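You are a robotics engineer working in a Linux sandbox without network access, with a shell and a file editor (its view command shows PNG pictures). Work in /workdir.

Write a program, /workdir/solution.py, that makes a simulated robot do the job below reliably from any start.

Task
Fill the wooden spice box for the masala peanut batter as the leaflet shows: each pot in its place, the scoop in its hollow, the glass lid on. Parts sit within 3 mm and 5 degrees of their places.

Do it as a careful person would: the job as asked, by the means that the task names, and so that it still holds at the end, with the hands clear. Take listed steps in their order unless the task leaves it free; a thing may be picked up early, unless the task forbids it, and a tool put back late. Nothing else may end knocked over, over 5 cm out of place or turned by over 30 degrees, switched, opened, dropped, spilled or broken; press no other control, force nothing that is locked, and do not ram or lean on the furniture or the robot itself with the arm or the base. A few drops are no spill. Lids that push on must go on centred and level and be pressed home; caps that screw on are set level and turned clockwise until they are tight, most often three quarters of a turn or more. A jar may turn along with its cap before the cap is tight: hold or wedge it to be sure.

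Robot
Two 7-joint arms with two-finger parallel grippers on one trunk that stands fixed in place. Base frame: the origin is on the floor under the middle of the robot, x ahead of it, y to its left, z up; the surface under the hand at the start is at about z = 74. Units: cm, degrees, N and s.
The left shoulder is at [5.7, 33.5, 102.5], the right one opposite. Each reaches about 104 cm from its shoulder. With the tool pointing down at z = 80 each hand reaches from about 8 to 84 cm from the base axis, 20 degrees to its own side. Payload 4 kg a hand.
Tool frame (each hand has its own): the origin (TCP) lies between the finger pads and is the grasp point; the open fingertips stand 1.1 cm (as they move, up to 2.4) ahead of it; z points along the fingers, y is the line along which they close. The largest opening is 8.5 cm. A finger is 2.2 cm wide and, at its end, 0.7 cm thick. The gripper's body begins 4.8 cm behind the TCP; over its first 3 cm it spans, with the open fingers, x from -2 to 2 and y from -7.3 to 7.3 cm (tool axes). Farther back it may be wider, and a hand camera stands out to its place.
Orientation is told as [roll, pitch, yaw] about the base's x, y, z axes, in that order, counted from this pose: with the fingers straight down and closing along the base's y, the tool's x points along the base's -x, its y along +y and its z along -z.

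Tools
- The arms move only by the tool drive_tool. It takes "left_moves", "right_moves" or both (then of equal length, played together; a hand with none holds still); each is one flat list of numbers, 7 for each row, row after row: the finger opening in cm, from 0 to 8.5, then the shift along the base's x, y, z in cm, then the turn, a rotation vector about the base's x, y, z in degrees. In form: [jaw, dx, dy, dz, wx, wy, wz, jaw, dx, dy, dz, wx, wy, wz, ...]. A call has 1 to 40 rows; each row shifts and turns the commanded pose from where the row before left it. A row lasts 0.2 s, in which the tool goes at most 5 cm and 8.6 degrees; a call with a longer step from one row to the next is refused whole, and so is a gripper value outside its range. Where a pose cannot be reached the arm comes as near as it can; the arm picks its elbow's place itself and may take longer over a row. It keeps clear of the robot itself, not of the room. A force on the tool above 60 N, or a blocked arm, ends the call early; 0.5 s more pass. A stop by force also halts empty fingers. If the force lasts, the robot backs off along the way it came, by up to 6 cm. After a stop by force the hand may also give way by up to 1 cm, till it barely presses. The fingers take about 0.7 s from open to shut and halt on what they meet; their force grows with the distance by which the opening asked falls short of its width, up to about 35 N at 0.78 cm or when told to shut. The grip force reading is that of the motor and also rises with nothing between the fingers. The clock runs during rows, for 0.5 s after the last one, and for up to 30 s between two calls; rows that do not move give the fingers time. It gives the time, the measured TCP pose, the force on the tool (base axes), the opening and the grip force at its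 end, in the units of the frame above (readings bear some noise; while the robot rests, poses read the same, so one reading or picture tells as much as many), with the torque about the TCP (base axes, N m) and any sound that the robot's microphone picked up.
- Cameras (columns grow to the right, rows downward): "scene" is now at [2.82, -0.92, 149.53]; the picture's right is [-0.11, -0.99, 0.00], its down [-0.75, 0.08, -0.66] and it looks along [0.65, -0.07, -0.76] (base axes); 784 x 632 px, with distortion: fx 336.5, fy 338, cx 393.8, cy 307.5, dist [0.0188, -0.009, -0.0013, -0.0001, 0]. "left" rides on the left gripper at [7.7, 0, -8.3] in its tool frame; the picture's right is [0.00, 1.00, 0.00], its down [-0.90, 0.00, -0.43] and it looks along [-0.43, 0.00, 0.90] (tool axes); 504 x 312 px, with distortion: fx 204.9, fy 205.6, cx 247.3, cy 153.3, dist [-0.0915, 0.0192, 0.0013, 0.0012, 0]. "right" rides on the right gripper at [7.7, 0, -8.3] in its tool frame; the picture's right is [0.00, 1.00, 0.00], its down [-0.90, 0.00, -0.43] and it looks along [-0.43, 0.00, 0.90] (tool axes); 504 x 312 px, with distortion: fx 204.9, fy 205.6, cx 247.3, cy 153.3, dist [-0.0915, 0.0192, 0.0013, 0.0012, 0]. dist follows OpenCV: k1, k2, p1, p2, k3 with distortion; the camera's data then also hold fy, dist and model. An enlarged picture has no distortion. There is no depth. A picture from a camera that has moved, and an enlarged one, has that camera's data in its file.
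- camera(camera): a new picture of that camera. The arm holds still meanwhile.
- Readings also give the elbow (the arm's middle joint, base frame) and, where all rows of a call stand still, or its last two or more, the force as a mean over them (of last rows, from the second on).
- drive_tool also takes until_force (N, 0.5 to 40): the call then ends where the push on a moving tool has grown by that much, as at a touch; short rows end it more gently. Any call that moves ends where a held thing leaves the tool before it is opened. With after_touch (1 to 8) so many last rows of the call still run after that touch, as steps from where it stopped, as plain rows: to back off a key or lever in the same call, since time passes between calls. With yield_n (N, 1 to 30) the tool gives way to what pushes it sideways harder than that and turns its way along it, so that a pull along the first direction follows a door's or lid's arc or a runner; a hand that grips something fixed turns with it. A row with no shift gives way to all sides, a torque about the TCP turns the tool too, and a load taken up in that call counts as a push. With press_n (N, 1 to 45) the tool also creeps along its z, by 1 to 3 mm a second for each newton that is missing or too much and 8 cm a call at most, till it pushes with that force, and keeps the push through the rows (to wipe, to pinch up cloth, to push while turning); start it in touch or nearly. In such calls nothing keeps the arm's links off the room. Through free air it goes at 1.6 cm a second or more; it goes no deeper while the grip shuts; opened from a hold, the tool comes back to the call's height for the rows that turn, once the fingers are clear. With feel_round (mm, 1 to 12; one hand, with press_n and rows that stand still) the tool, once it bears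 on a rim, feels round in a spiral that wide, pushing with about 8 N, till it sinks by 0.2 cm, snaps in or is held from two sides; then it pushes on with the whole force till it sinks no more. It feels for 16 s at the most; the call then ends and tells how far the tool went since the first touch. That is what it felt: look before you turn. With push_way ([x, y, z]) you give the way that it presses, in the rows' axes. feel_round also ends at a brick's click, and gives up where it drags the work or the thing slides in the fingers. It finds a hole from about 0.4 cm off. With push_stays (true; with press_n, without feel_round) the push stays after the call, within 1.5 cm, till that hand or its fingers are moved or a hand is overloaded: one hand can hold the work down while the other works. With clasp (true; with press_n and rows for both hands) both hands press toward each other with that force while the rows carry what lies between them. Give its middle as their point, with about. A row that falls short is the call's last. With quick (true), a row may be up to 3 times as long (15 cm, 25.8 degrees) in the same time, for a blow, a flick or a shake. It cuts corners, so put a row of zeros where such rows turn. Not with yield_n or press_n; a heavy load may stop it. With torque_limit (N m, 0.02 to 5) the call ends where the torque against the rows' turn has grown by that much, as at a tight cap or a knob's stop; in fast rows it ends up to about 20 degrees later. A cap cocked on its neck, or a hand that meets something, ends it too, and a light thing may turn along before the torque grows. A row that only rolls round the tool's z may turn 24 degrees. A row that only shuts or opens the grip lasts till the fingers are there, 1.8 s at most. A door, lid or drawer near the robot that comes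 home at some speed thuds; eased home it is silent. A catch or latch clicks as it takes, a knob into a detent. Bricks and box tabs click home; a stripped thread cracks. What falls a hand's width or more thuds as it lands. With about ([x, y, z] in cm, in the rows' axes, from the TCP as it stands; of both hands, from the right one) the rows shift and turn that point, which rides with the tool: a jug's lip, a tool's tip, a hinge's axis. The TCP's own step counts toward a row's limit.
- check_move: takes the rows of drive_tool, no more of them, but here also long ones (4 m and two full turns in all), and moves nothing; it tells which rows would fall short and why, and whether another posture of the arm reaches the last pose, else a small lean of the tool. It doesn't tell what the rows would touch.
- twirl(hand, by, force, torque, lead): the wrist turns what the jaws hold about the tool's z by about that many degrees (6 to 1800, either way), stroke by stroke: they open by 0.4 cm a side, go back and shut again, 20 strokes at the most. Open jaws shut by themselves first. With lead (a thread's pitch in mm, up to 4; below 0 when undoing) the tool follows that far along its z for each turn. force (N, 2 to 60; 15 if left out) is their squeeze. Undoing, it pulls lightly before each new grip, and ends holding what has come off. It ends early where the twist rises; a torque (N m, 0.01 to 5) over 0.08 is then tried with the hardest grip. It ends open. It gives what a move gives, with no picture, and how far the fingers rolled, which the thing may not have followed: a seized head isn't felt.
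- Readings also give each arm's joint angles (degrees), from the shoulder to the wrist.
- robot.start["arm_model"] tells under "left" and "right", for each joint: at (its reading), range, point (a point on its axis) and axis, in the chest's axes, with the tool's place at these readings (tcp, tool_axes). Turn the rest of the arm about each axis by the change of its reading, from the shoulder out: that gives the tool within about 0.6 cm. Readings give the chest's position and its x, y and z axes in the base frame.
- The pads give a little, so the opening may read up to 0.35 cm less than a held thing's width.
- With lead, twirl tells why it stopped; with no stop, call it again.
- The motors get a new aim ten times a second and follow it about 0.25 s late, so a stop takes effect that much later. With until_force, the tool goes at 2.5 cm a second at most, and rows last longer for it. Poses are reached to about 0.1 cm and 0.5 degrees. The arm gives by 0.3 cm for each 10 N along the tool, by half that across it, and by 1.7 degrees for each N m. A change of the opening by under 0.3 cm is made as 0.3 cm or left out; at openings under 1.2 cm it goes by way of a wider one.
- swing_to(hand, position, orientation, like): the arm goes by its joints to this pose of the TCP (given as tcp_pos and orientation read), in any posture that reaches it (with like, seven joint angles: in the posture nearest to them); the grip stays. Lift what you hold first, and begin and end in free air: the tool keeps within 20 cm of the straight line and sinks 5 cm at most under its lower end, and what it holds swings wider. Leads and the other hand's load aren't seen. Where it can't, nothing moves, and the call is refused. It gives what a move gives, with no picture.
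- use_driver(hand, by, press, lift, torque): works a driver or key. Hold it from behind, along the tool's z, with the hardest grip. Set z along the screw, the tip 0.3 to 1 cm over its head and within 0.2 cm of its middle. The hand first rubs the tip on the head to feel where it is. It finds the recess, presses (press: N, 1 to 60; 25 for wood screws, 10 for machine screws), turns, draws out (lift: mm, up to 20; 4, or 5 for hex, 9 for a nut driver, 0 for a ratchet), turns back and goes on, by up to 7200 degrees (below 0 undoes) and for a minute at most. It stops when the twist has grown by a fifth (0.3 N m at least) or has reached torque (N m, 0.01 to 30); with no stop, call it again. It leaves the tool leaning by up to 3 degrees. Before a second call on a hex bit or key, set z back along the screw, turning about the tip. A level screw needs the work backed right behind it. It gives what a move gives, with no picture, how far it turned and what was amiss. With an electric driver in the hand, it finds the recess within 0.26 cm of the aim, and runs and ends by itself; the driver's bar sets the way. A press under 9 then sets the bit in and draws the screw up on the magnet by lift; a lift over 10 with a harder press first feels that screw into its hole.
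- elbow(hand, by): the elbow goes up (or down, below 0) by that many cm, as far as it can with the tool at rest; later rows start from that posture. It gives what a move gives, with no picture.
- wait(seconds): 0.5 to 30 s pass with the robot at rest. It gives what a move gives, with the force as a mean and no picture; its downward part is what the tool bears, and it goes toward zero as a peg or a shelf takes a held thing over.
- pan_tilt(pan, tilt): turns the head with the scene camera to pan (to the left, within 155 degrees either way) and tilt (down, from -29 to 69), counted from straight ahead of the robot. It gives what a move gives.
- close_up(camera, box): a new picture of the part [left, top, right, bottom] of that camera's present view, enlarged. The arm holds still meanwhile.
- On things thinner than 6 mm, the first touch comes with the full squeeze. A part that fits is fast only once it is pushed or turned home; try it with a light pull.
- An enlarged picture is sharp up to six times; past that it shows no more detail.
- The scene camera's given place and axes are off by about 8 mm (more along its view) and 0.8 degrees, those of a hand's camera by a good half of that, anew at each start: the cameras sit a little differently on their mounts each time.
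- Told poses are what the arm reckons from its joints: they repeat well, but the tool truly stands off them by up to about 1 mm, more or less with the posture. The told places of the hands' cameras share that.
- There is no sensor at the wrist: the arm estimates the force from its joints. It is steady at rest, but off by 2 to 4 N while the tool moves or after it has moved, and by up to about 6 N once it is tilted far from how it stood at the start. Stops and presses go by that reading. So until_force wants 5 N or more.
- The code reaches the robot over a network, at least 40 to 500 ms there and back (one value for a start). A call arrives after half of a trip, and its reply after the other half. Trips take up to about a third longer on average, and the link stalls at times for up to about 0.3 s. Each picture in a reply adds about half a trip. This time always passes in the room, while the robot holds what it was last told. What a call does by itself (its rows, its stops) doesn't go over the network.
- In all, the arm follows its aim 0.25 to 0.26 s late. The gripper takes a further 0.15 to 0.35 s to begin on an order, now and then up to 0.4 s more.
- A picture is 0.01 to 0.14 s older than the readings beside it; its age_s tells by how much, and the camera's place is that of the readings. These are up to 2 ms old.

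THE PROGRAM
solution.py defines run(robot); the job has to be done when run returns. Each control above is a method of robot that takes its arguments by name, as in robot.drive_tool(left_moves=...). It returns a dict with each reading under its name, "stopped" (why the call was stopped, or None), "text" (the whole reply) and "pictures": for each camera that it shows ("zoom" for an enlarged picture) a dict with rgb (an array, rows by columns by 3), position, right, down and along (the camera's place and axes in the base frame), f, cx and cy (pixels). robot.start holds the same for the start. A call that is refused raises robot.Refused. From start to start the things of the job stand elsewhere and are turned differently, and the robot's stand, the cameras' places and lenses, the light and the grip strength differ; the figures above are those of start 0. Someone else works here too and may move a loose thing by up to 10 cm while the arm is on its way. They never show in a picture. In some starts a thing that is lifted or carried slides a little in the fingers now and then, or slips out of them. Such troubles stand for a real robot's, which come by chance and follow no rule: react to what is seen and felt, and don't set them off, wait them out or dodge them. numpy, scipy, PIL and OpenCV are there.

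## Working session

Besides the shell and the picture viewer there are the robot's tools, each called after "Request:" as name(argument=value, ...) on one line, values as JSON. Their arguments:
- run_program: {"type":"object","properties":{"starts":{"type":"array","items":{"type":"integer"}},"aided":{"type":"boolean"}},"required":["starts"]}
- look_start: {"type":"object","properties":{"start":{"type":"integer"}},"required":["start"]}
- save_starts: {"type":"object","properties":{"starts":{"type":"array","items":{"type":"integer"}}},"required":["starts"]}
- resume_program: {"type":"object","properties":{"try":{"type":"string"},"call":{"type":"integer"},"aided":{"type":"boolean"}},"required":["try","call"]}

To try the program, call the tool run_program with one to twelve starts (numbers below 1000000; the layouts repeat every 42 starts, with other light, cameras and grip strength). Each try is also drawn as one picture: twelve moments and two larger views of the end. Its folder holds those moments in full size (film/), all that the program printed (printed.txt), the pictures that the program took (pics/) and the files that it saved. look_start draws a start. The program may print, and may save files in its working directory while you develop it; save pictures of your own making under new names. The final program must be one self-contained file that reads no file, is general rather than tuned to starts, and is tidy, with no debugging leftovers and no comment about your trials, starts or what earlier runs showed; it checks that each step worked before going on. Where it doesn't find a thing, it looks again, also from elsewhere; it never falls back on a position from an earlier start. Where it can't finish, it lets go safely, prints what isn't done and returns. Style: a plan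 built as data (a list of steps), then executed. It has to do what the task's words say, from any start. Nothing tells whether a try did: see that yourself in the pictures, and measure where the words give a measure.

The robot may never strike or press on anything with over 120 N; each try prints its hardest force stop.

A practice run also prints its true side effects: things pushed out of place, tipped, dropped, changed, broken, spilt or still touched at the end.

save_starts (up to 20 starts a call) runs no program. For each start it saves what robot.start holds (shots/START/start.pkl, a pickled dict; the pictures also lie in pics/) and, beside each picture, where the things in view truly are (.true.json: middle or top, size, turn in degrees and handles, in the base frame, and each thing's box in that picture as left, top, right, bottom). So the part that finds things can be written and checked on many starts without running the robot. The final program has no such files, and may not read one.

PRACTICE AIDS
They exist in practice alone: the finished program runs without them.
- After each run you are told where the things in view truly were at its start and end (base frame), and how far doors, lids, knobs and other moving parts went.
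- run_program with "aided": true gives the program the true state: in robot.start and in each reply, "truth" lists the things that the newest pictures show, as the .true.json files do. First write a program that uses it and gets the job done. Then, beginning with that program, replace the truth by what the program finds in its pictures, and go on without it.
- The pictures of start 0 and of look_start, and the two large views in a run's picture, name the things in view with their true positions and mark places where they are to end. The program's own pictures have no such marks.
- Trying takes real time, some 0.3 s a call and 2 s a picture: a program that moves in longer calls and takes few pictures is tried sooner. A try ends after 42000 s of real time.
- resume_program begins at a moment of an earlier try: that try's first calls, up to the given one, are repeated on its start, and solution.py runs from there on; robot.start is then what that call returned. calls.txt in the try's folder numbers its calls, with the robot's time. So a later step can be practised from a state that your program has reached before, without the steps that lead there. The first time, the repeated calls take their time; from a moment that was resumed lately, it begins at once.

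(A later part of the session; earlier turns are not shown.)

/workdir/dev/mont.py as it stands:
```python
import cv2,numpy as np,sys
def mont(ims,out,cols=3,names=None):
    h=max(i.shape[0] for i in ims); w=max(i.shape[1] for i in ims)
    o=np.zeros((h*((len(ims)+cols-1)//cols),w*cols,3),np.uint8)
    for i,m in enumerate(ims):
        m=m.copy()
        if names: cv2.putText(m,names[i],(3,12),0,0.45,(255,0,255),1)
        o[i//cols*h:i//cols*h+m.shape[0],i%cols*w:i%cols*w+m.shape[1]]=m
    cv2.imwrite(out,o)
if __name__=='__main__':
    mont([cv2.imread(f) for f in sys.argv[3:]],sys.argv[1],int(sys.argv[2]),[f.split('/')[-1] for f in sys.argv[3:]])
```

```bash
cd /workdir && cat dev/src/60_arm.py dev/src/70_grasp.py dev/lib.py
```

```text
# ---------------------------------------------------------------- the arms

CAMERA_AT, CAMERA_ALONG = np.array([7.7, 0, -8.3]), np.array([-0.43, 0, 0.903])
ELBOW_UP = [-30, 10, 0, 100, 0, 65, 0]
TRAVEL_Z = 87.0


class Trouble(Exception):
    """A part of a step did not work."""


class Arm:
    """One arm. pose is what it last read, aim what it was last commanded as far as that is known."""

    def __init__(self, robot, side):
        self.robot, self.side, self.reading = robot, side, robot.start
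        self.sign = 1 if side == "left" else -1
        model = robot.start["arm_model"][side]
        chest = frame(robot.start["chest position"], np.array(robot.start["chest axes"]).T)
        shoulder, elbow, wrist = (np.array(model["point"][i]) for i in (1, 3, 5))
        self.shoulder = apply(chest, shoulder)
        self.links = [np.linalg.norm(v) for v in (elbow - shoulder, wrist - elbow, model["tcp"] - wrist)]
        self.rest = frame((42, 54 * self.sign, 104), tool_axes(25 * self.sign, 5))
        self.lens = View(robot.start["pictures"][side])
        self.camera = inverse(self.pose) @ self.lens.told
        self.mount = np.eye(4)
        self.calibrated = False
        self.aim, self.jaw = self.pose, 8.5

    @property
    def pose(self):
        turn = Rotation.from_euler("xyz", self.reading[self.side + "_orientation"], degrees=True)
        return frame(self.reading[self.side + "_tcp_pos"], turn.as_matrix() @ np.diag([-1.0, 1.0, -1.0]))

    @property
    def width(self):
        return self.reading[self.side + "_gripper_width"]

    def strain(self, pose):
        """How awkward a pose is with the elbow up: 0 is easy, 1 or more is out of bounds."""
        upper, fore, hand = self.links
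        span = pose[:3, 3] - hand * pose[:3, 2] - self.shoulder
        length = np.linalg.norm(span)
        if not 30 < length < upper + fore - 0.5:
            return 9.0
        line, level = span / length, unit(np.cross((0, 0, 1), span))
        foot = (upper ** 2 - fore ** 2 + length ** 2) / (2 * length)
        forearm = unit(span - foot * line - np.sqrt(upper ** 2 - foot ** 2) * np.cross(line, level))
        hinge = unit(np.cross(forearm, pose[:3, 2]))
        bend, twist, spin = np.degrees(np.arccos(np.clip(
            [forearm @ pose[:3, 2], hinge @ level, -hinge @ pose[:3, 1]], -1, 1)))
        return max(0.0, 1 - (upper + fore - 1.5 - length) / 5, 1 - (bend - 14) / 20, 1 - (110 - bend) / 20,
                   1 - (115 - twist) / 45, 1 - (155 - spin) / 50)

    def state_of(self, pose):
        """Place and angles, with the heading counted so that the wrist never turns through its stop."""
        angles = tool_angles(pose)
        way = pose[:3, 3] - self.shoulder
        ahead = np.degrees(np.arctan2(way[1], way[0]))
        angles[0] = ahead + wrap(angles[0] - ahead)
        return np.concatenate([pose[:3, 3], angles])

    def path(self, poses, stride, turn, start=None, eased=True):
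        """Poses a row apart that lead through the given ones."""
        path, state = [], self.state_of(self.aim if start is None else start)
        for goal in map(self.state_of, poses):
            change = goal - state
            rows = max(np.linalg.norm(change[:3]) / stride, np.linalg.norm(change[3:]) / turn, 0.01)
            rates = np.ones(int(np.ceil(rows)))
            if eased and rows > 1:
                rates = np.concatenate([[0.4], rates, [0.4]])
            for share in np.cumsum(rates) / rates.sum():
                between = state + share * change
                path.append(frame(between[:3], tool_axes(*between[3:])))
            state = goal
        return path

    def moves(self, path):
        rows = [[self.jaw, *(b[:3, 3] - a[:3, 3]),
                 *Rotation.from_matrix(b[:3, :3] @ a[:3, :3].T).as_rotvec(degrees=True)]
                for a, b in zip([self.aim] + path, path)]
        return {self.side + "_moves": [float(number) for row in rows for number in row]}

    def drive(self, path, **options):
        """Follow the path a row for each pose; returns why that was stopped, or None."""
        for first in range(0, len(path), 40):
            part = path[first:first + 40]
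            self.reading = self.robot.drive_tool(**self.moves(part), **options)
            left = inverse(part[-1]) @ self.pose
            six = np.concatenate([left[:3, 3], Rotation.from_matrix(left[:3, :3]).as_rotvec(degrees=True)])
            if self.reading["stopped"]:
                self.aim = self.pose
                return self.reading["stopped"]
            # Small leftovers are mostly the joints' play, which differs from move to move.
            small = np.linalg.norm(six[:3]) < 0.35 and np.linalg.norm(six[3:]) < 1.3
            self.aim = part[-1] @ nudge(six * (0.3 if small else 1))
        return None

    def move(self, *poses, stride=4.0):
        """Go through free air."""
        stopped = self.drive(self.path(poses, stride, 8.0) + [poses[-1]])
        if stopped or np.linalg.norm(self.pose[:3, 3] - poses[-1][:3, 3]) > 0.8:
            raise Trouble(f"the {self.side} arm did not get where it was sent ({stopped})")

    def feel(self, pose, force=8.0, stride=0.4):
        """Go on to the pose until something is touched; says whether it was."""
        return bool(self.drive(self.path([pose], stride, 4.0, eased=False), until_force=force))

    def set_jaw(self, jaw):
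        self.jaw = float(np.clip(jaw, 0, 8.5))
        self.drive([self.aim] * 3)

    def can_follow(self, poses):
        reply = self.robot.check_move(**self.moves(self.path(poses, 60.0, 45.0, eased=False)))
        return "fall short" not in reply["text"]

    def go_to_rest(self):
        """Get out of the way of the other arm and of the scene camera."""
        if np.linalg.norm(self.pose[:3, 3] - self.rest[:3, 3]) < 1:
            return
        if self.pose[2, 3] < TRAVEL_Z:
            self.drive(self.path([raised(self.aim, TRAVEL_Z - self.aim[2, 3])], 3.0, 8.0))
        if self.pose[2, 3] < 95:
            way = self.pose[:2, 3] - self.shoulder[:2]
            nearer = self.shoulder[:2] + unit(way) * min(np.linalg.norm(way), 54)
            heading = np.degrees(np.arctan2(way[1], way[0]))
            self.drive(self.path([frame((*nearer, 97), tool_axes(heading, 10))], 4.0, 8.0))
        turn = Rotation.from_matrix(self.rest[:3, :3] @ np.diag([-1.0, 1.0, -1.0]))
        self.reading = self.robot.swing_to(hand=self.side, position=self.rest[:3, 3].tolist(),
                                           orientation=turn.as_euler("xyz", degrees=True).tolist(),
                                           like=ELBOW_UP)
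        self.aim = self.pose

    def aimed(self, target, distance, heading, tilt):
        """The tool's pose at which the hand camera looks at the target from that far."""
        axes = tool_axes(heading, tilt)
        return frame(target - axes @ (CAMERA_AT + distance * CAMERA_ALONG), axes)

    def look(self, around=None):
        """A picture from the hand camera, enlarged on the given points if there are any."""
        if around is None:
            picture = self.robot.camera(camera=self.side)["pictures"][self.side]
        else:
            pixels = self.lens.project(around, self.pose @ self.camera @ self.mount)
            picture = enlarged(self.robot, self.side, pixels, self.lens.size)
        return View(picture, self.mount, gripper_blocks(self.pose, self.width))


def enlarged(robot, camera, pixels, size):
    """A close-up that holds the given pixels."""
    low, high = pixels.min(0), pixels.max(0)
    half = size / 2 * np.clip(((high - low) / size).max(), 0.2, 1.0)
    middle = np.clip((low + high) / 2, half, size - half)
    box = np.concatenate([middle - half, middle + half]).round().astype(int).tolist()
    return robot.close_up(camera=camera, box=box)["pictures"]["zoom"]


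# ---------------------------------------------------------------- choosing a grasp

# width: what the fingers close on; jaws: openings to come in with, the best first;
# turns: the turns about z that leave the part as it was; lift: how high it is carried.
Kind = namedtuple("Kind", "width jaws turns lift")
KINDS = {
    "pot": Kind(2 * POT_HALF, (7.2, 6.6, 6.1, 5.6), (0, 90, 180, 270), 7.4),
    "scoop": Kind(1.2, (3.4, 2.8, 2.2), (0,), 8.0),
    "lid": Kind(2 * KNOB_RADIUS, (5.5, 4.0), (0, 180), 7.4),
}
HOVER = 7.0
STAND_OFF = 6.0
Grasp = namedtuple("Grasp", "cost arm hold jaw turn")


def holds(kind):
    """The tool poses, in the part's frame, at which it can be held."""
    headings, tilts, lowest, middle = {
        "pot": (range(0, 360, 90), range(0, 51, 5), POT_HEIGHT - 2.05, (0, 0, POT_HEIGHT - 0.8)),
        "scoop": ((0, 180), range(0, 36, 5), 0.2, (-0.4, 0, 0.7)),
        "lid": (range(0, 360, 15), range(5, 36, 5), LID_RIM + 0.3, (0, 0, KNOB_TOP - 0.6)),
    }[kind]
    for heading, tilt in itertools.product(headings, tilts):
        axes = tool_axes(heading, tilt)
        tip_height = lowest + 1.1 * abs(axes[2, 0])
        to_tip = (tip_height - middle[2]) / axes[2, 2]
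        yield frame(middle + (to_tip - fingertip(KINDS[kind].width)) * axes[:, 2], axes)


def carried(kind, part):
    """The part's pose at the height at which it passes over everything else."""
    return raised(part, TABLE_Z + KINDS[kind].lift - part[2, 3])


def stood_off(tool):
    """A pose back from the given one, from which the camera sees past the held part."""
    return frame(tool[:3, 3] - STAND_OFF * unit(tool[:3, 0] * (1, 1, 0)), tool[:3, :3])


def route(kind, hold, part, goal):
    """The tool's poses from over the part to its goal."""
    over_goal = carried(kind, goal) @ hold
    return [raised(part @ hold, HOVER), part @ hold, carried(kind, part) @ hold,
            stood_off(over_goal), over_goal, goal @ hold]


def best_jaw(kind, tool, others):
    """The opening that leaves the most room on both sides of the fingers, and that room."""
    others = [b for b in others if np.linalg.norm(b.pose[:3, 3] - tool[:3, 3]) < 16 + b.half.max()]
    choices = []
    for jaw in KINDS[kind].jaws:
        room = min(gap(apply(tool, gripper_points(jaw)), others), (jaw - KINDS[kind].width) / 2)
        choices.append((round(room, 1), jaw))
    return max(choices)


def grasps(arms, kind, part, goal, others):
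    """The ways in which one arm can take the part to the goal, the easiest first."""
    found = []
    for hold in holds(kind):
        room = None
        for arm in arms:
            taking = max(arm.strain(part @ hold), arm.strain(raised(part @ hold, HOVER)))
            for turn in KINDS[kind].turns if taking < 1 else ():
                poses = route(kind, hold, part, goal @ upright(yaw=turn))
                putting = max(arm.strain(pose) for pose in poses[3:])
                if putting >= 1:
                    continue
                between = max(arm.strain(pose) for pose in arm.path(poses[3:4], 12, 35, poses[2], eased=False))
                room, jaw = best_jaw(kind, part @ hold, others) if room is None else (room, jaw)
                if between < 1.3 and room >= 0.15:
                    swing = abs(arm.state_of(poses[3])[3] - arm.state_of(poses[2])[3])
                    cost = (taking ** 2 + putting ** 2 + 0.5 * between ** 2 + 2.5 * max(0, 0.9 - room) ** 2
                            + ((tool_angles(hold)[1] - 18) / 40) ** 2 + swing / 900)
                    found.append(Grasp(cost, arm, hold, jaw, turn))
    return sorted(found, key=lambda grasp: grasp.cost)


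import glob,sys,pickle,json,cv2,numpy as np
sys.path.insert(0,'/workdir/dev')
from mont import mont
for f in sorted(glob.glob('/workdir/dev/src/[1-8]*.py')): exec(compile(open(f).read(),f,'exec'))
def truth_pose(t):
    n=t['name']; yaw=t['yaw']+(90 if ('box' in n or 'lid' in n) else 0)
    return upright(t['centre'][0],t['centre'][1],t['foot_top_z'][0],yaw)
def short(n):
    return n.split()[0] if n.endswith('pot') else (n.replace(' ','_') if 'tray' in n else n.split()[-1])
def start_of(s):
    d=pickle.load(open(f'/workdir/shots/{s}/start.pkl','rb')); T={}
    for c in ('scene','left','right'):
        for t in json.load(open(f'/workdir/shots/{s}/pics/000_{c}.true.json'))['things']: T[short(t['name'])]=truth_pose(t)
    return d,T
def draw_blocks(img,view,blocks,col=(0,255,0),k=1):
    for pose,half in blocks:
        P=apply(pose,CORNERS*half)
        for i,j in itertools.combinations(range(8),2):
            if np.abs(CORNERS[i]-CORNERS[j]).sum()==2:
                uv=(view.project(np.linspace(P[i],P[j],6))+.5)*k-.5
                cv2.polylines(img,[(uv*16).round().astype(np.int32)],False,col,1,cv2.LINE_AA,4)
def log_of(run):
    L=pickle.load(open(f'/workdir/runs/{run}/log.pkl','rb'))
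    G={}
    for e in L:
        if e['cam'] not in G and e['cam']!='zoom':
            p=dict(e['pic']); p['rgb']=cv2.imdecode(p['rgb'],1); G[e['cam']]=white_balance(p)
        e['gain']=G[e.get('side') or ('scene' if e['cam']=='zoom' else e['cam'])]
    return L
def tool_of(e):
    r=e['reading']; h=e['side']
    return frame(r[h+'_tcp_pos'],Rotation.from_euler('xyz',r[h+'_orientation'],degrees=True).as_matrix()@np.diag([-1.,1,-1]))
def view_of(e):
    p=dict(e['pic']); p['rgb']=cv2.imdecode(p['rgb'],1)
    if e.get('side'): return View(p,e['mount'],e['gain'],gripper_blocks(tool_of(e),e['reading'][e['side']+'_gripper_width']))
    return View(p,gain=e['gain'])
def bgr(v): return np.clip(v.rgb,0,255).astype(np.uint8)[...,::-1].copy()
def truths(e): return {k:truth_pose(t) for k,t in e['truth'].items()}

def draw_outline(img,view,outline,pose,col=(0,255,0),k=1):
    E=outline(apply(inverse(pose),view.eye))
    for a in E.ends:
        uv=(view.project(apply(pose,a))+.5)*k-.5
        cv2.polylines(img,[(uv*16).round().astype(np.int32)],False,col,1,cv2.LINE_AA,4)
def draw_matches(img,m,col=(255,0,255),k=1):
    for p in m.pixels: cv2.circle(img,tuple((((p+.5)*k-.5)*16).round().astype(int).tolist()),24,col,-1,cv2.LINE_AA,4)
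def six(p): return np.concatenate([p[:3,3],Rotation.from_matrix(p[:3,:3]).as_rotvec(degrees=True)])
RUNS=['006_start8']+[f'007_start{s}' for s in (0,1,3,4,9,10)]
POTS=[s.name for s in PLAN[:9]]
np.set_printoptions(linewidth=200,suppress=True,precision=2)
```

```bash
cd /workdir && cat dev/proto.py; cat dev/f7.py
```

```text
# ---- prototype job on truth
LOG=[]
class Rec:
    def __init__(s,robot): s.r=robot; s.start=robot.start; s.Refused=robot.Refused; s.truth={}; s.tag=''; s.extra={}; s.last=robot.start; s.note(robot.start)
    def note(s,rep):
        for t in rep.get('truth',[]):
            n=t['name']; k=n.split()[0] if n.endswith('pot') else (n.replace(' ','_') if 'tray' in n else n.split()[-1])
            s.truth[k]=t
        if 'left_tcp_pos' in rep: s.last=rep
        for c,p in rep.get('pictures',{}).items():
            q=dict(p); q['rgb']=cv2.imencode('.png',p['rgb'])[1]
            LOG.append(dict(tag=s.tag,cam=c,pic=q,truth=dict(s.truth),reading={k:v for k,v in s.last.items() if k not in('pictures','truth','text','arm_model')},**s.extra))
    def inhand(s,h):
        n=s.extra.get('name')
        if not n or n not in s.truth: return ''
        t=s.truth[n]; r=s.last
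        tool=frame(r[h+'_tcp_pos'],Rotation.from_euler('xyz',r[h+'_orientation'],degrees=True).as_matrix()@np.diag([-1.,1,-1]))
        return 'T',t['centre'],t['yaw'],t['tilt'],'in',apply(inverse(tool),t['centre']).round(1).tolist()
    def pose(s,k):
        t=s.truth[k]; return upright(t['centre'][0],t['centre'][1],t['foot_top_z'][0],t['yaw']+(90 if k in('box','lid') else 0))
    def __getattr__(s,n):
        def f(**kw):
            rep=getattr(s.r,n)(**kw); s.note(rep)
            if n in('drive_tool','swing_to'):
                h=kw.get('hand') or ('left' if 'left_moves' in kw else 'right')
                extra=[l for l in rep['text'].split('\n') if not l.startswith(('clock','left_','right_','chest','head')) and 'joints allow' not in l]
                print('   ',n[:5],h[0],len(kw.get(h+'_moves',[]))//7,rep['clock'],rep[h+'_tcp_pos'],rep[h+'_orientation'],'w',rep[h+'_gripper_width'],rep[h+'_gripper_force'],'F',rep[h+'_force'],'J',[round(x) for x in rep[h+'_joint angles']],(rep['stopped'] or '')[:60],[e for e in extra if not e.startswith('stopped in')] or '',s.inhand(h))
            return rep
        return f
def show(p): return np.round([*p[:3,3],yaw_of(p),lean_of(p)],2).tolist()
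def calibration_poses(arm,box):
    middle=apply(box,(0,0,BOX_TOP)); way=middle-arm.shoulder; ahead=np.degrees(np.arctan2(way[1],way[0])); poses=[]
    for turn,tilt in ((-55,35),(0,25),(55,35)):
        options=[]
        for less,lean,back in itertools.product((1,.8,.6),range(10,46,5),range(-4,15,2)):
            pose=arm.aimed(middle-back*unit(way*(1,1,0)),27,ahead+turn*less,lean)
            options.append((2*arm.strain(pose)**2+(1-less)*2+abs(lean-tilt)/30+abs(back-3)/12,len(options),pose))
        poses.append(min(options)[2])
    return poses
def run(robot):
    import pickle,traceback
    rec=Rec(robot)
    try: job(rec)
    except Exception: traceback.print_exc(file=__import__('sys').stdout)
    pickle.dump(LOG,open('log.pkl','wb'))
def job(robot):
    arms=[Arm(robot,'left'),Arm(robot,'right')]
    def tag(t,arm=None,**kw): robot.tag=t; robot.extra=dict(side=arm and arm.side,mount=arm and arm.mount,**kw)
    for a in arms: a.go_to_rest()
    tag('scene'); sc=View(robot.camera(camera='scene')['pictures']['scene'])
    for y in(-45,-5,35):
        tag('scenez'); enlarged(robot,'scene',sc.project(np.array([(x,y+d,z) for x in(46,88) for d in(-27,27) for z in(74,80)])),sc.size)
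    box=robot.pose('box')
    for a in arms:
        V=[]
        for p in calibration_poses(a,box):
            a.move(p); tag('cal',a); V.append(a.look())
        f=fit(V,BOX,box,freedom=(3,3,.05,.002,.002,20),reaches=(.9,.6,.4,.25,.12),mount_freedom=(.4,)*6)
        a.mount=f.mount; box=f.pose
        print('cal',a.side,show(box),show(robot.pose('box')),f.mount[:3,3].round(2),Rotation.from_matrix(f.mount[:3,:3]).as_rotvec(degrees=True).round(2),round(f.support,2),f.count)
        if a is arms[0]: a.go_to_rest()
    done=[]
    for st in PLAN:
      for attempt in range(3):
        part=robot.pose(st.name); K=KINDS[st.kind]
        others=[b for n in robot.truth if n!=st.name and 'tray' not in n for b in part_blocks(n,robot.pose(n))]
        G=grasps(arms,st.kind,part,box@seat(st),others)
        if not G: print('no grasp',st.name); break
        g=G[0]; a=g.arm
        for o in arms:
            if o is not a: o.go_to_rest()
        R=route(st.kind,g.hold,part,box@seat(st)@upright(yaw=g.turn))
        print('==',st.name,a.side,round(g.cost,2),tool_angles(R[1]).round(),tool_angles(R[-1]).round(),g.jaw,a.can_follow(R),[round(float(a.strain(p)),2) for p in R])
        a.jaw=g.jaw; a.move(R[0]); tag('hover',a,name=st.name); v=a.look()
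        now=robot.pose(st.name)
        if apart(now,part)>.3: print('MOVED',show(part),show(now)); continue
        if st.kind=='scoop': a.look(apply(part,CORNERS*(6,6,2.5)+(0,0,2.5)))
        a.move(raised(R[1],2.8))
        t=a.feel(R[1]); tag('open',a,name=st.name); a.look()
        now=robot.pose(st.name)
        if apart(now,part)>.3 or t: print('MOVED/TOUCH',show(part),show(now),t); a.move(R[0]); continue
        a.set_jaw(max(0,K.width-1.0)); hold=inverse(part)@a.pose
        tag('shut',a,name=st.name,hold=hold)
        a.move(R[2],stride=2.); tag('lifted',a,name=st.name,hold=hold); a.look()
        a.move(R[3],stride=3.); tag('standoff',a,name=st.name,hold=hold); v=a.look()
        if st.kind!='lid': a.look(apply(a.pose@inverse(hold),CORNERS*((6.5,2.5,1) if st.kind=='scoop' else (3.4,3.4,2.5))+(0,0,1 if st.kind=='scoop' else 2.5)))
        tr=robot.truth[st.name]; print('held',show(a.pose@inverse(hold)),tr['centre'],tr['yaw'],tr['tilt'],tr['foot_top_z'])
        blocks=[b for n in done for b in part_blocks(n,robot.pose(n))]+part_blocks(st.name,a.pose@inverse(hold))
        f=fit([v],BOX,box,freedom=(1,1,.1,.1,.1,3),reaches=(.4,.25,.12),blocks=blocks)
        print('box',show(f.pose),round(f.support,2),f.count,show(robot.pose('box')))
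        if f.count>12: box=upright(*f.pose[:3,3],yaw_of(f.pose))
        goal=box@seat(st)@upright(yaw=g.turn)@hold
        depth={'pot':2.6,'scoop':0.6,'lid':3.6}[st.kind]
        a.move(carried(st.kind,goal@inverse(hold))@hold,raised(goal,depth+.6),stride=2.5)
        tag('over',a,name=st.name,hold=hold); a.look()
        t=a.feel(raised(goal,-.5),stride=.3); print('touch',t,(a.pose[:3,3]-goal[:3,3]).round(2))
        a.set_jaw(K.width+.7 if st.kind!='scoop' else a.width+.6)
        a.move(raised(a.pose,HOVER),stride=2.); a.set_jaw(7.5); tag('placed',a,name=st.name); a.look()
        tr=robot.truth[st.name]; print('placed',show(box@seat(st)),tr['centre'],tr['yaw'],tr['tilt'],tr['foot_top_z'])
        done.append(st.name); break
    for a in arms: a.go_to_rest()
    tag('end'); enlarged(robot,'scene',sc.project(apply(box,CORNERS*(15,15,4)+(0,0,4))),sc.size)
from lib import *
import lib
D=[]
for run in RUNS:
  for i,e in enumerate(log_of(run)):
    if e['tag'] in('hover','open','lifted','cal') and 'scoop' in e['truth'] and not(e.get('name') in('scoop',) and e['tag']=='lifted') and e.get('name')!='lid':
        v=view_of(e); T=truths(e); p=T['scoop']
        pts=apply(p,[(-5,0,1),(0,0,1),(5,0,1)])
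        bl=blocks_of({k:T[k] for k in T if 'tray' not in k},but='scoop')
        if v.sees(pts,bl).all() and v.scale(pts).min()>8: D.append((v,p,e.get('name')=='scoop'))
print(len(D),sum(d[2] for d in D))
names='bx br bh br2 ex ew nw zt0 zt1 zb0 zb1 r'.split()
q=np.array([-4,1.2,1.6,1.2,5.3,.72,.5,1.1,1.4,0,0,.3])
def bodies(q):
    bx,br,bh,br2,ex,ew,nw,zt0,zt1,zb0,zb1,r=q
    t=np.radians(np.arange(0,360,22.5))
    bowl=np.array([(bx+(R-.1)*np.cos(a),(R-.1)*np.sin(a),z) for a in t for z,R in((.1,br2),(bh-.1,br))])
    h=np.array([(x,s*(w-r),z) for x,w,zs in((-3.2,nw,(zb0+r,zt0-r)),(ex-r,ew,(zb1+r,zt1-r))) for s in(-1,1) for z in zs])
    return [Body(bowl,.1,'scoop'),Body(h,r,'scoop')]
def cost(q,refit=False):
    B=bodies(q); o=lambda eye:silhouette(B,eye); tot=0
    for k,(v,p,_) in enumerate(D):
        f=fit([v],o,P[k],(.3,.3,.002,.002,.002,2),(.4,.2) if refit else (.2,))
        if refit: P[k]=f.pose
        m=match_edges(v,f.pose,o,.2); r=misfit(m,f.pose)
        tot+=(np.minimum((r/.1)**2,1).sum()+(m.tried-len(r)))/max(m.tried,1)
    return tot/len(D)
P=[d[1] for d in D]
best=cost(q,True)
for step in(.2,.1,.1,.05):
    for j in range(len(q)):
        for s in(1,-1):
            while True:
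                t=q.copy(); t[j]+=s*step*(.5 if names[j] in('br','ew','nw','r') else 1); c=cost(t)
                if c<best-5e-4: best,q=c,t
                else: break
    best=cost(q,True); print(step,round(best,3),dict(zip(names,q.round(2).tolist())),flush=True)
print(np.mean([six(inverse(d[1])@p) for d,p in zip(D,P)],0))
ims=[]
B=bodies(q); o=lambda eye:silhouette(B,eye)
for (v,p,_),pp in zip(D,P):
    eye=apply(inverse(p),v.eye)
    if abs(eye[1])/eye[2]>.5:
        k=6; c=v.project(apply(pp,(0,0,.8))); im=cv2.resize(bgr(v),None,fx=k,fy=k,interpolation=cv2.INTER_CUBIC); draw_outline(im,v,o,pp,k=k)
        ims.append(cv2.getRectSubPix(im,(640,640),tuple((c*k).tolist())))
mont(ims[:6],'/workdir/pics/a.png',3)
```

View /workdir/start0/pics/000_scene.png

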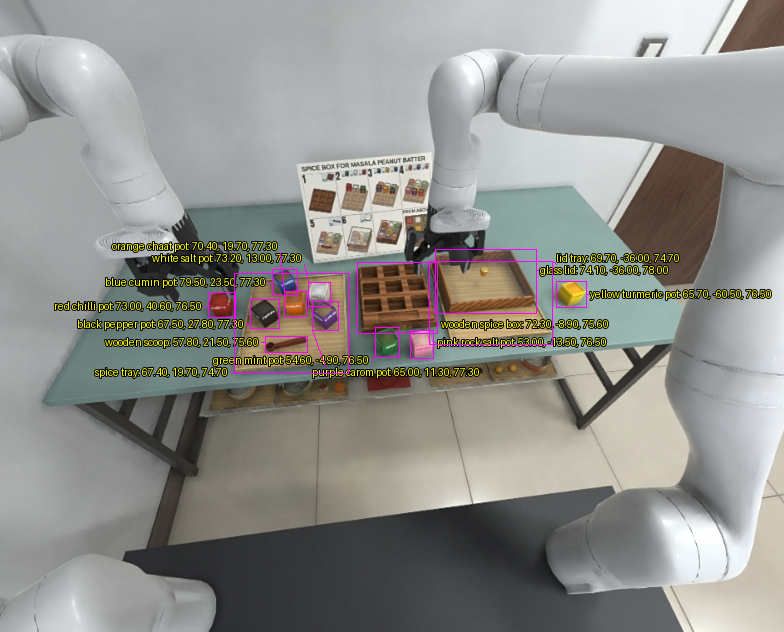

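View /workdir/pics/a.png

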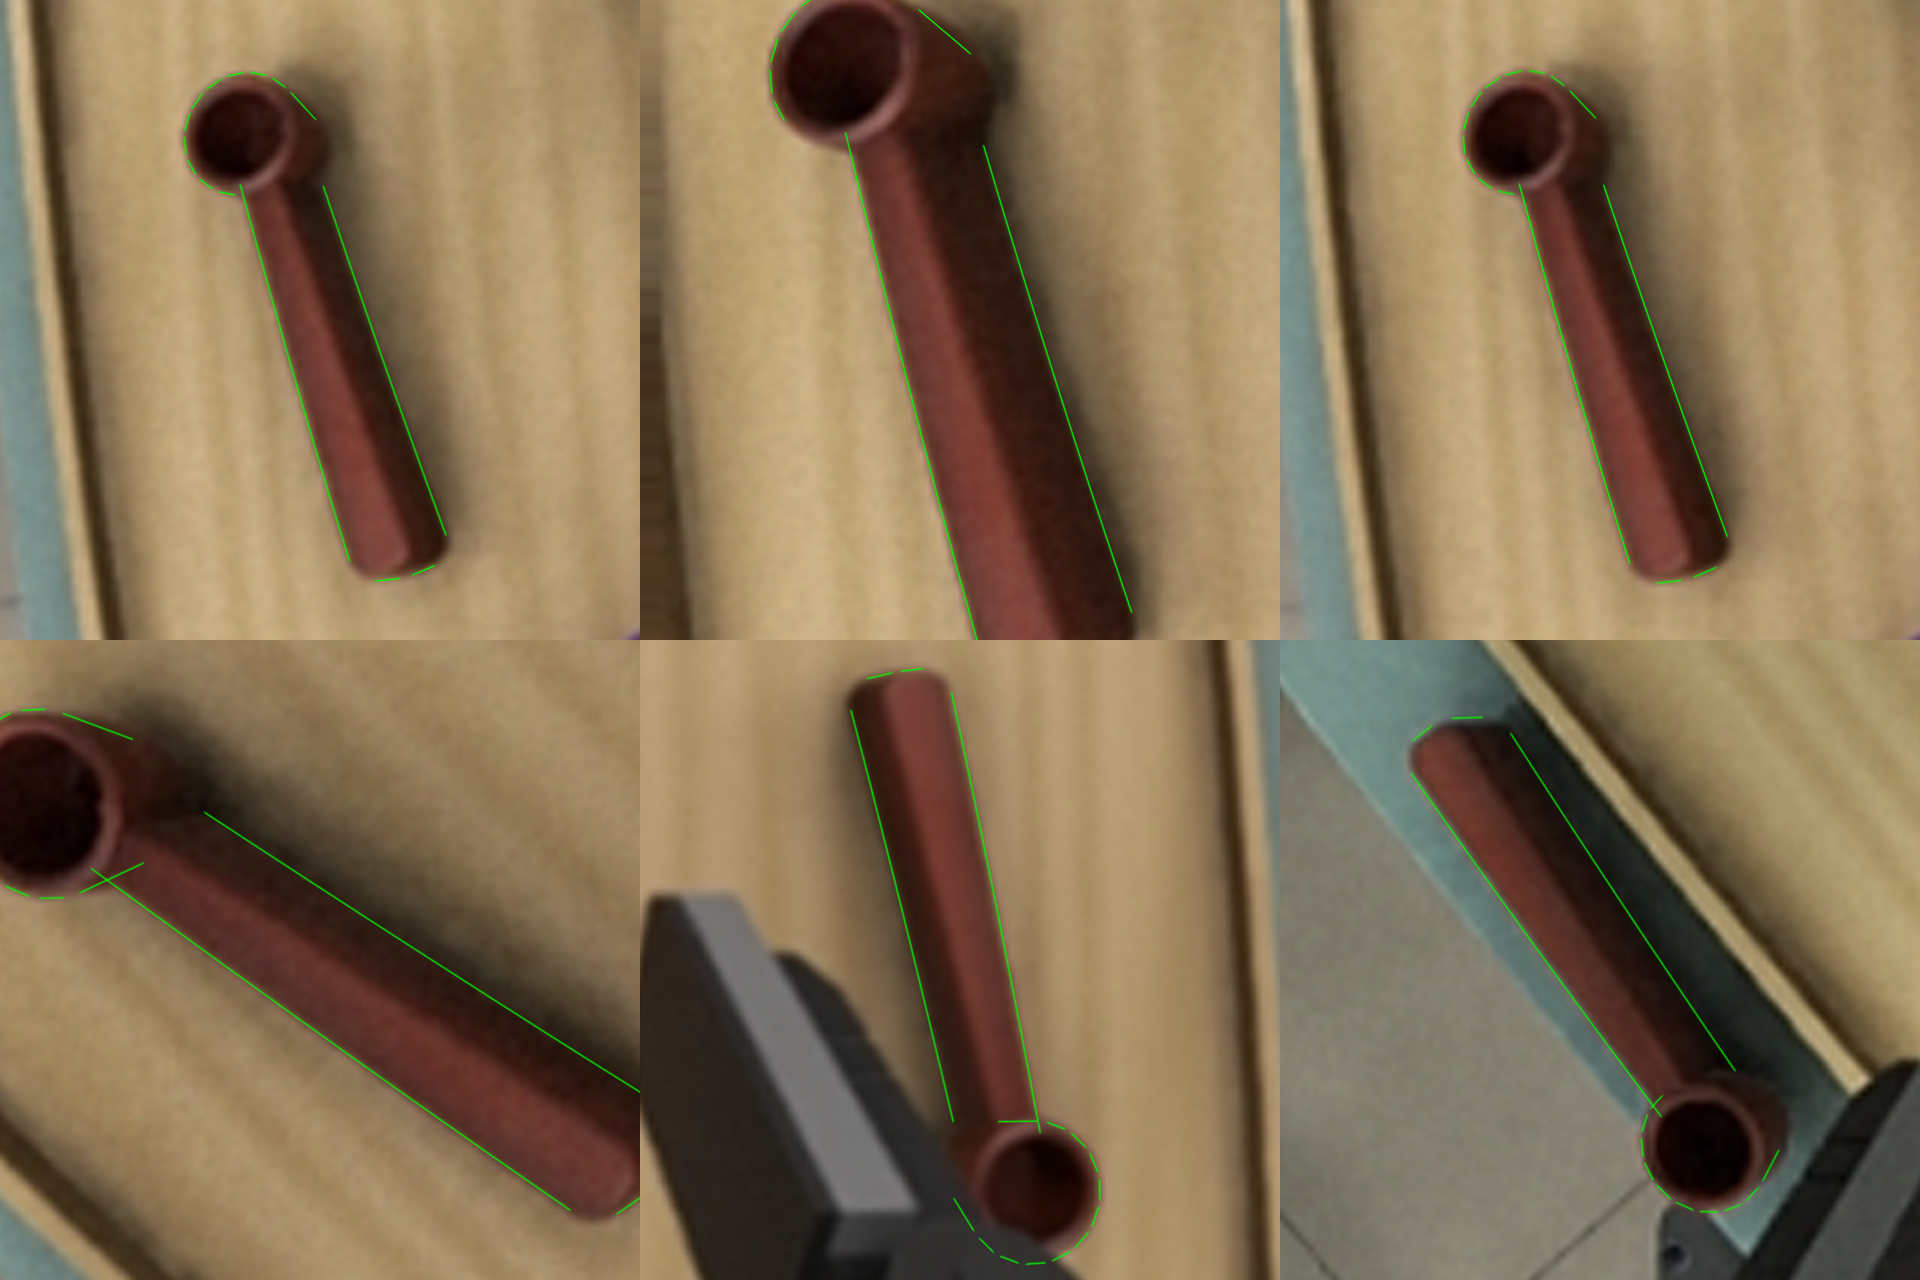

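```bash
cd /workdir && ls start0 start0/pics shots/0 shots/0/pics runs runs/007_start0 && cat shots/0/pics/000_scene.true.json | head -c 3000
```

```text
runs:
002_start1
004_start0
005_start0
006_start8
007_start0
007_start1
007_start10
007_start3
007_start4
007_start9

runs/007_start0:
calls.txt
film
film.png
log.pkl
pics
printed.txt
solution.py

shots/0:
pics
start.pkl

shots/0/pics:
000_left.json
000_left.png
000_left.true.json
000_right.json
000_right.png
000_right.true.json
000_scene.json
000_scene.png
000_scene.true.json

start0:
pics

start0/pics:
000_left.json
000_left.png
000_right.json
000_right.png
000_scene.json
000_scene.png
{"time_s": 0.0, "things": [{"name": "wooden spice box", "centre": [72.3, -8.9, 75.6], "size": [21.0, 24.6, 3.2], "yaw": -90.0, "tilt": 0, "foot_top_z": [74.0, 77.2], "box": [357, 262, 437, 333]}, {"name": "red chilli pot", "centre": [73.0, 40.6, 76.5], "size": [4.8, 4.8, 5.0], "yaw": 91.0, "tilt": 0, "foot_top_z": [74.0, 79.0], "box": [208, 292, 235, 317]}, {"name": "white salt pot", "centre": [73.2, 13.0, 77.3], "size": [4.8, 4.8, 5.0], "yaw": 78.0, "tilt": 0, "foot_top_z": [74.8, 79.8], "box": [308, 282, 330, 306]}, {"name": "green mint pot", "centre": [54.6, -4.9, 76.5], "size": [4.8, 4.8, 5.0], "yaw": 18.0, "tilt": 0, "foot_top_z": [74.0, 79.0], "box": [375, 327, 399, 357]}, {"name": "blue cumin pot", "centre": [79.5, 23.5, 77.3], "size": [4.8, 4.8, 5.0], "yaw": 31.0, "tilt": 0, "foot_top_z": [74.8, 79.8], "box": [272, 269, 297, 295]}, {"name": "yellow turmeric pot", "centre": [65.7, -60.5, 76.5], "size": [4.8, 4.8, 5.0], "yaw": -165.0, "tilt": 0, "foot_top_z": [74.0, 79.0], "box": [556, 281, 586, 307]}, {"name": "black pepper pot", "centre": [67.5, 27.8, 77.3], "size": [4.8, 4.8, 5.0], "yaw": -49.0, "tilt": 0, "foot_top_z": [74.8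, 79.8], "box": [250, 299, 279, 328]}, {"name": "pink rock salt pot", "centre": [53.0, -13.5, 76.5], "size": [4.8, 4.8, 5.0], "yaw": 96.0, "tilt": 0, "foot_top_z": [74.0, 79.0], "box": [410, 330, 433, 358]}, {"name": "purple carom pot", "centre": [65.0, 11.3, 77.3], "size": [4.8, 4.8, 5.0], "yaw": -46.0, "tilt": 0, "foot_top_z": [74.8, 79.8], "box": [312, 301, 338, 330]}, {"name": "orange chaat pot", "centre": [70.4, 19.7, 77.3], "size": [4.8, 4.8, 5.0], "yaw": -92.0, "tilt": 0, "foot_top_z": [74.8, 79.8], "box": [284, 291, 306, 316]}, {"name": "wooden scoop", "centre": [57.8, 21.5, 75.6], "size": [10.4, 2.4, 1.6], "yaw": -80.0, "tilt": 0, "foot_top_z": [74.8, 76.4], "box": [265, 336, 307, 352]}, {"name": "glass lid", "centre": [74.1, -36.0, 78.0], "size": [21.0, 24.6, 6.5], "yaw": 0.0, "tilt": 0, "foot_top_z": [74.8, 81.3], "box": [435, 249, 536, 313]}, {"name": "spice tray", "centre": [67.4, 19.7, 74.7], "size": [28.0, 32.0, 1.4], "yaw": -90.0, "tilt": 0, "foot_top_z": [74.0, 75.4], "box": [234, 273, 348, 373]}, {"name": "lid tray", "centre": [69.7, -36.0, 74.7], "size": [28.0, 32.0, 1.4], "yaw": -90.0, "tilt": 0, "foot_top_z": [74.0, 75.4], "box": [429, 261, 552, 344]}]}
```

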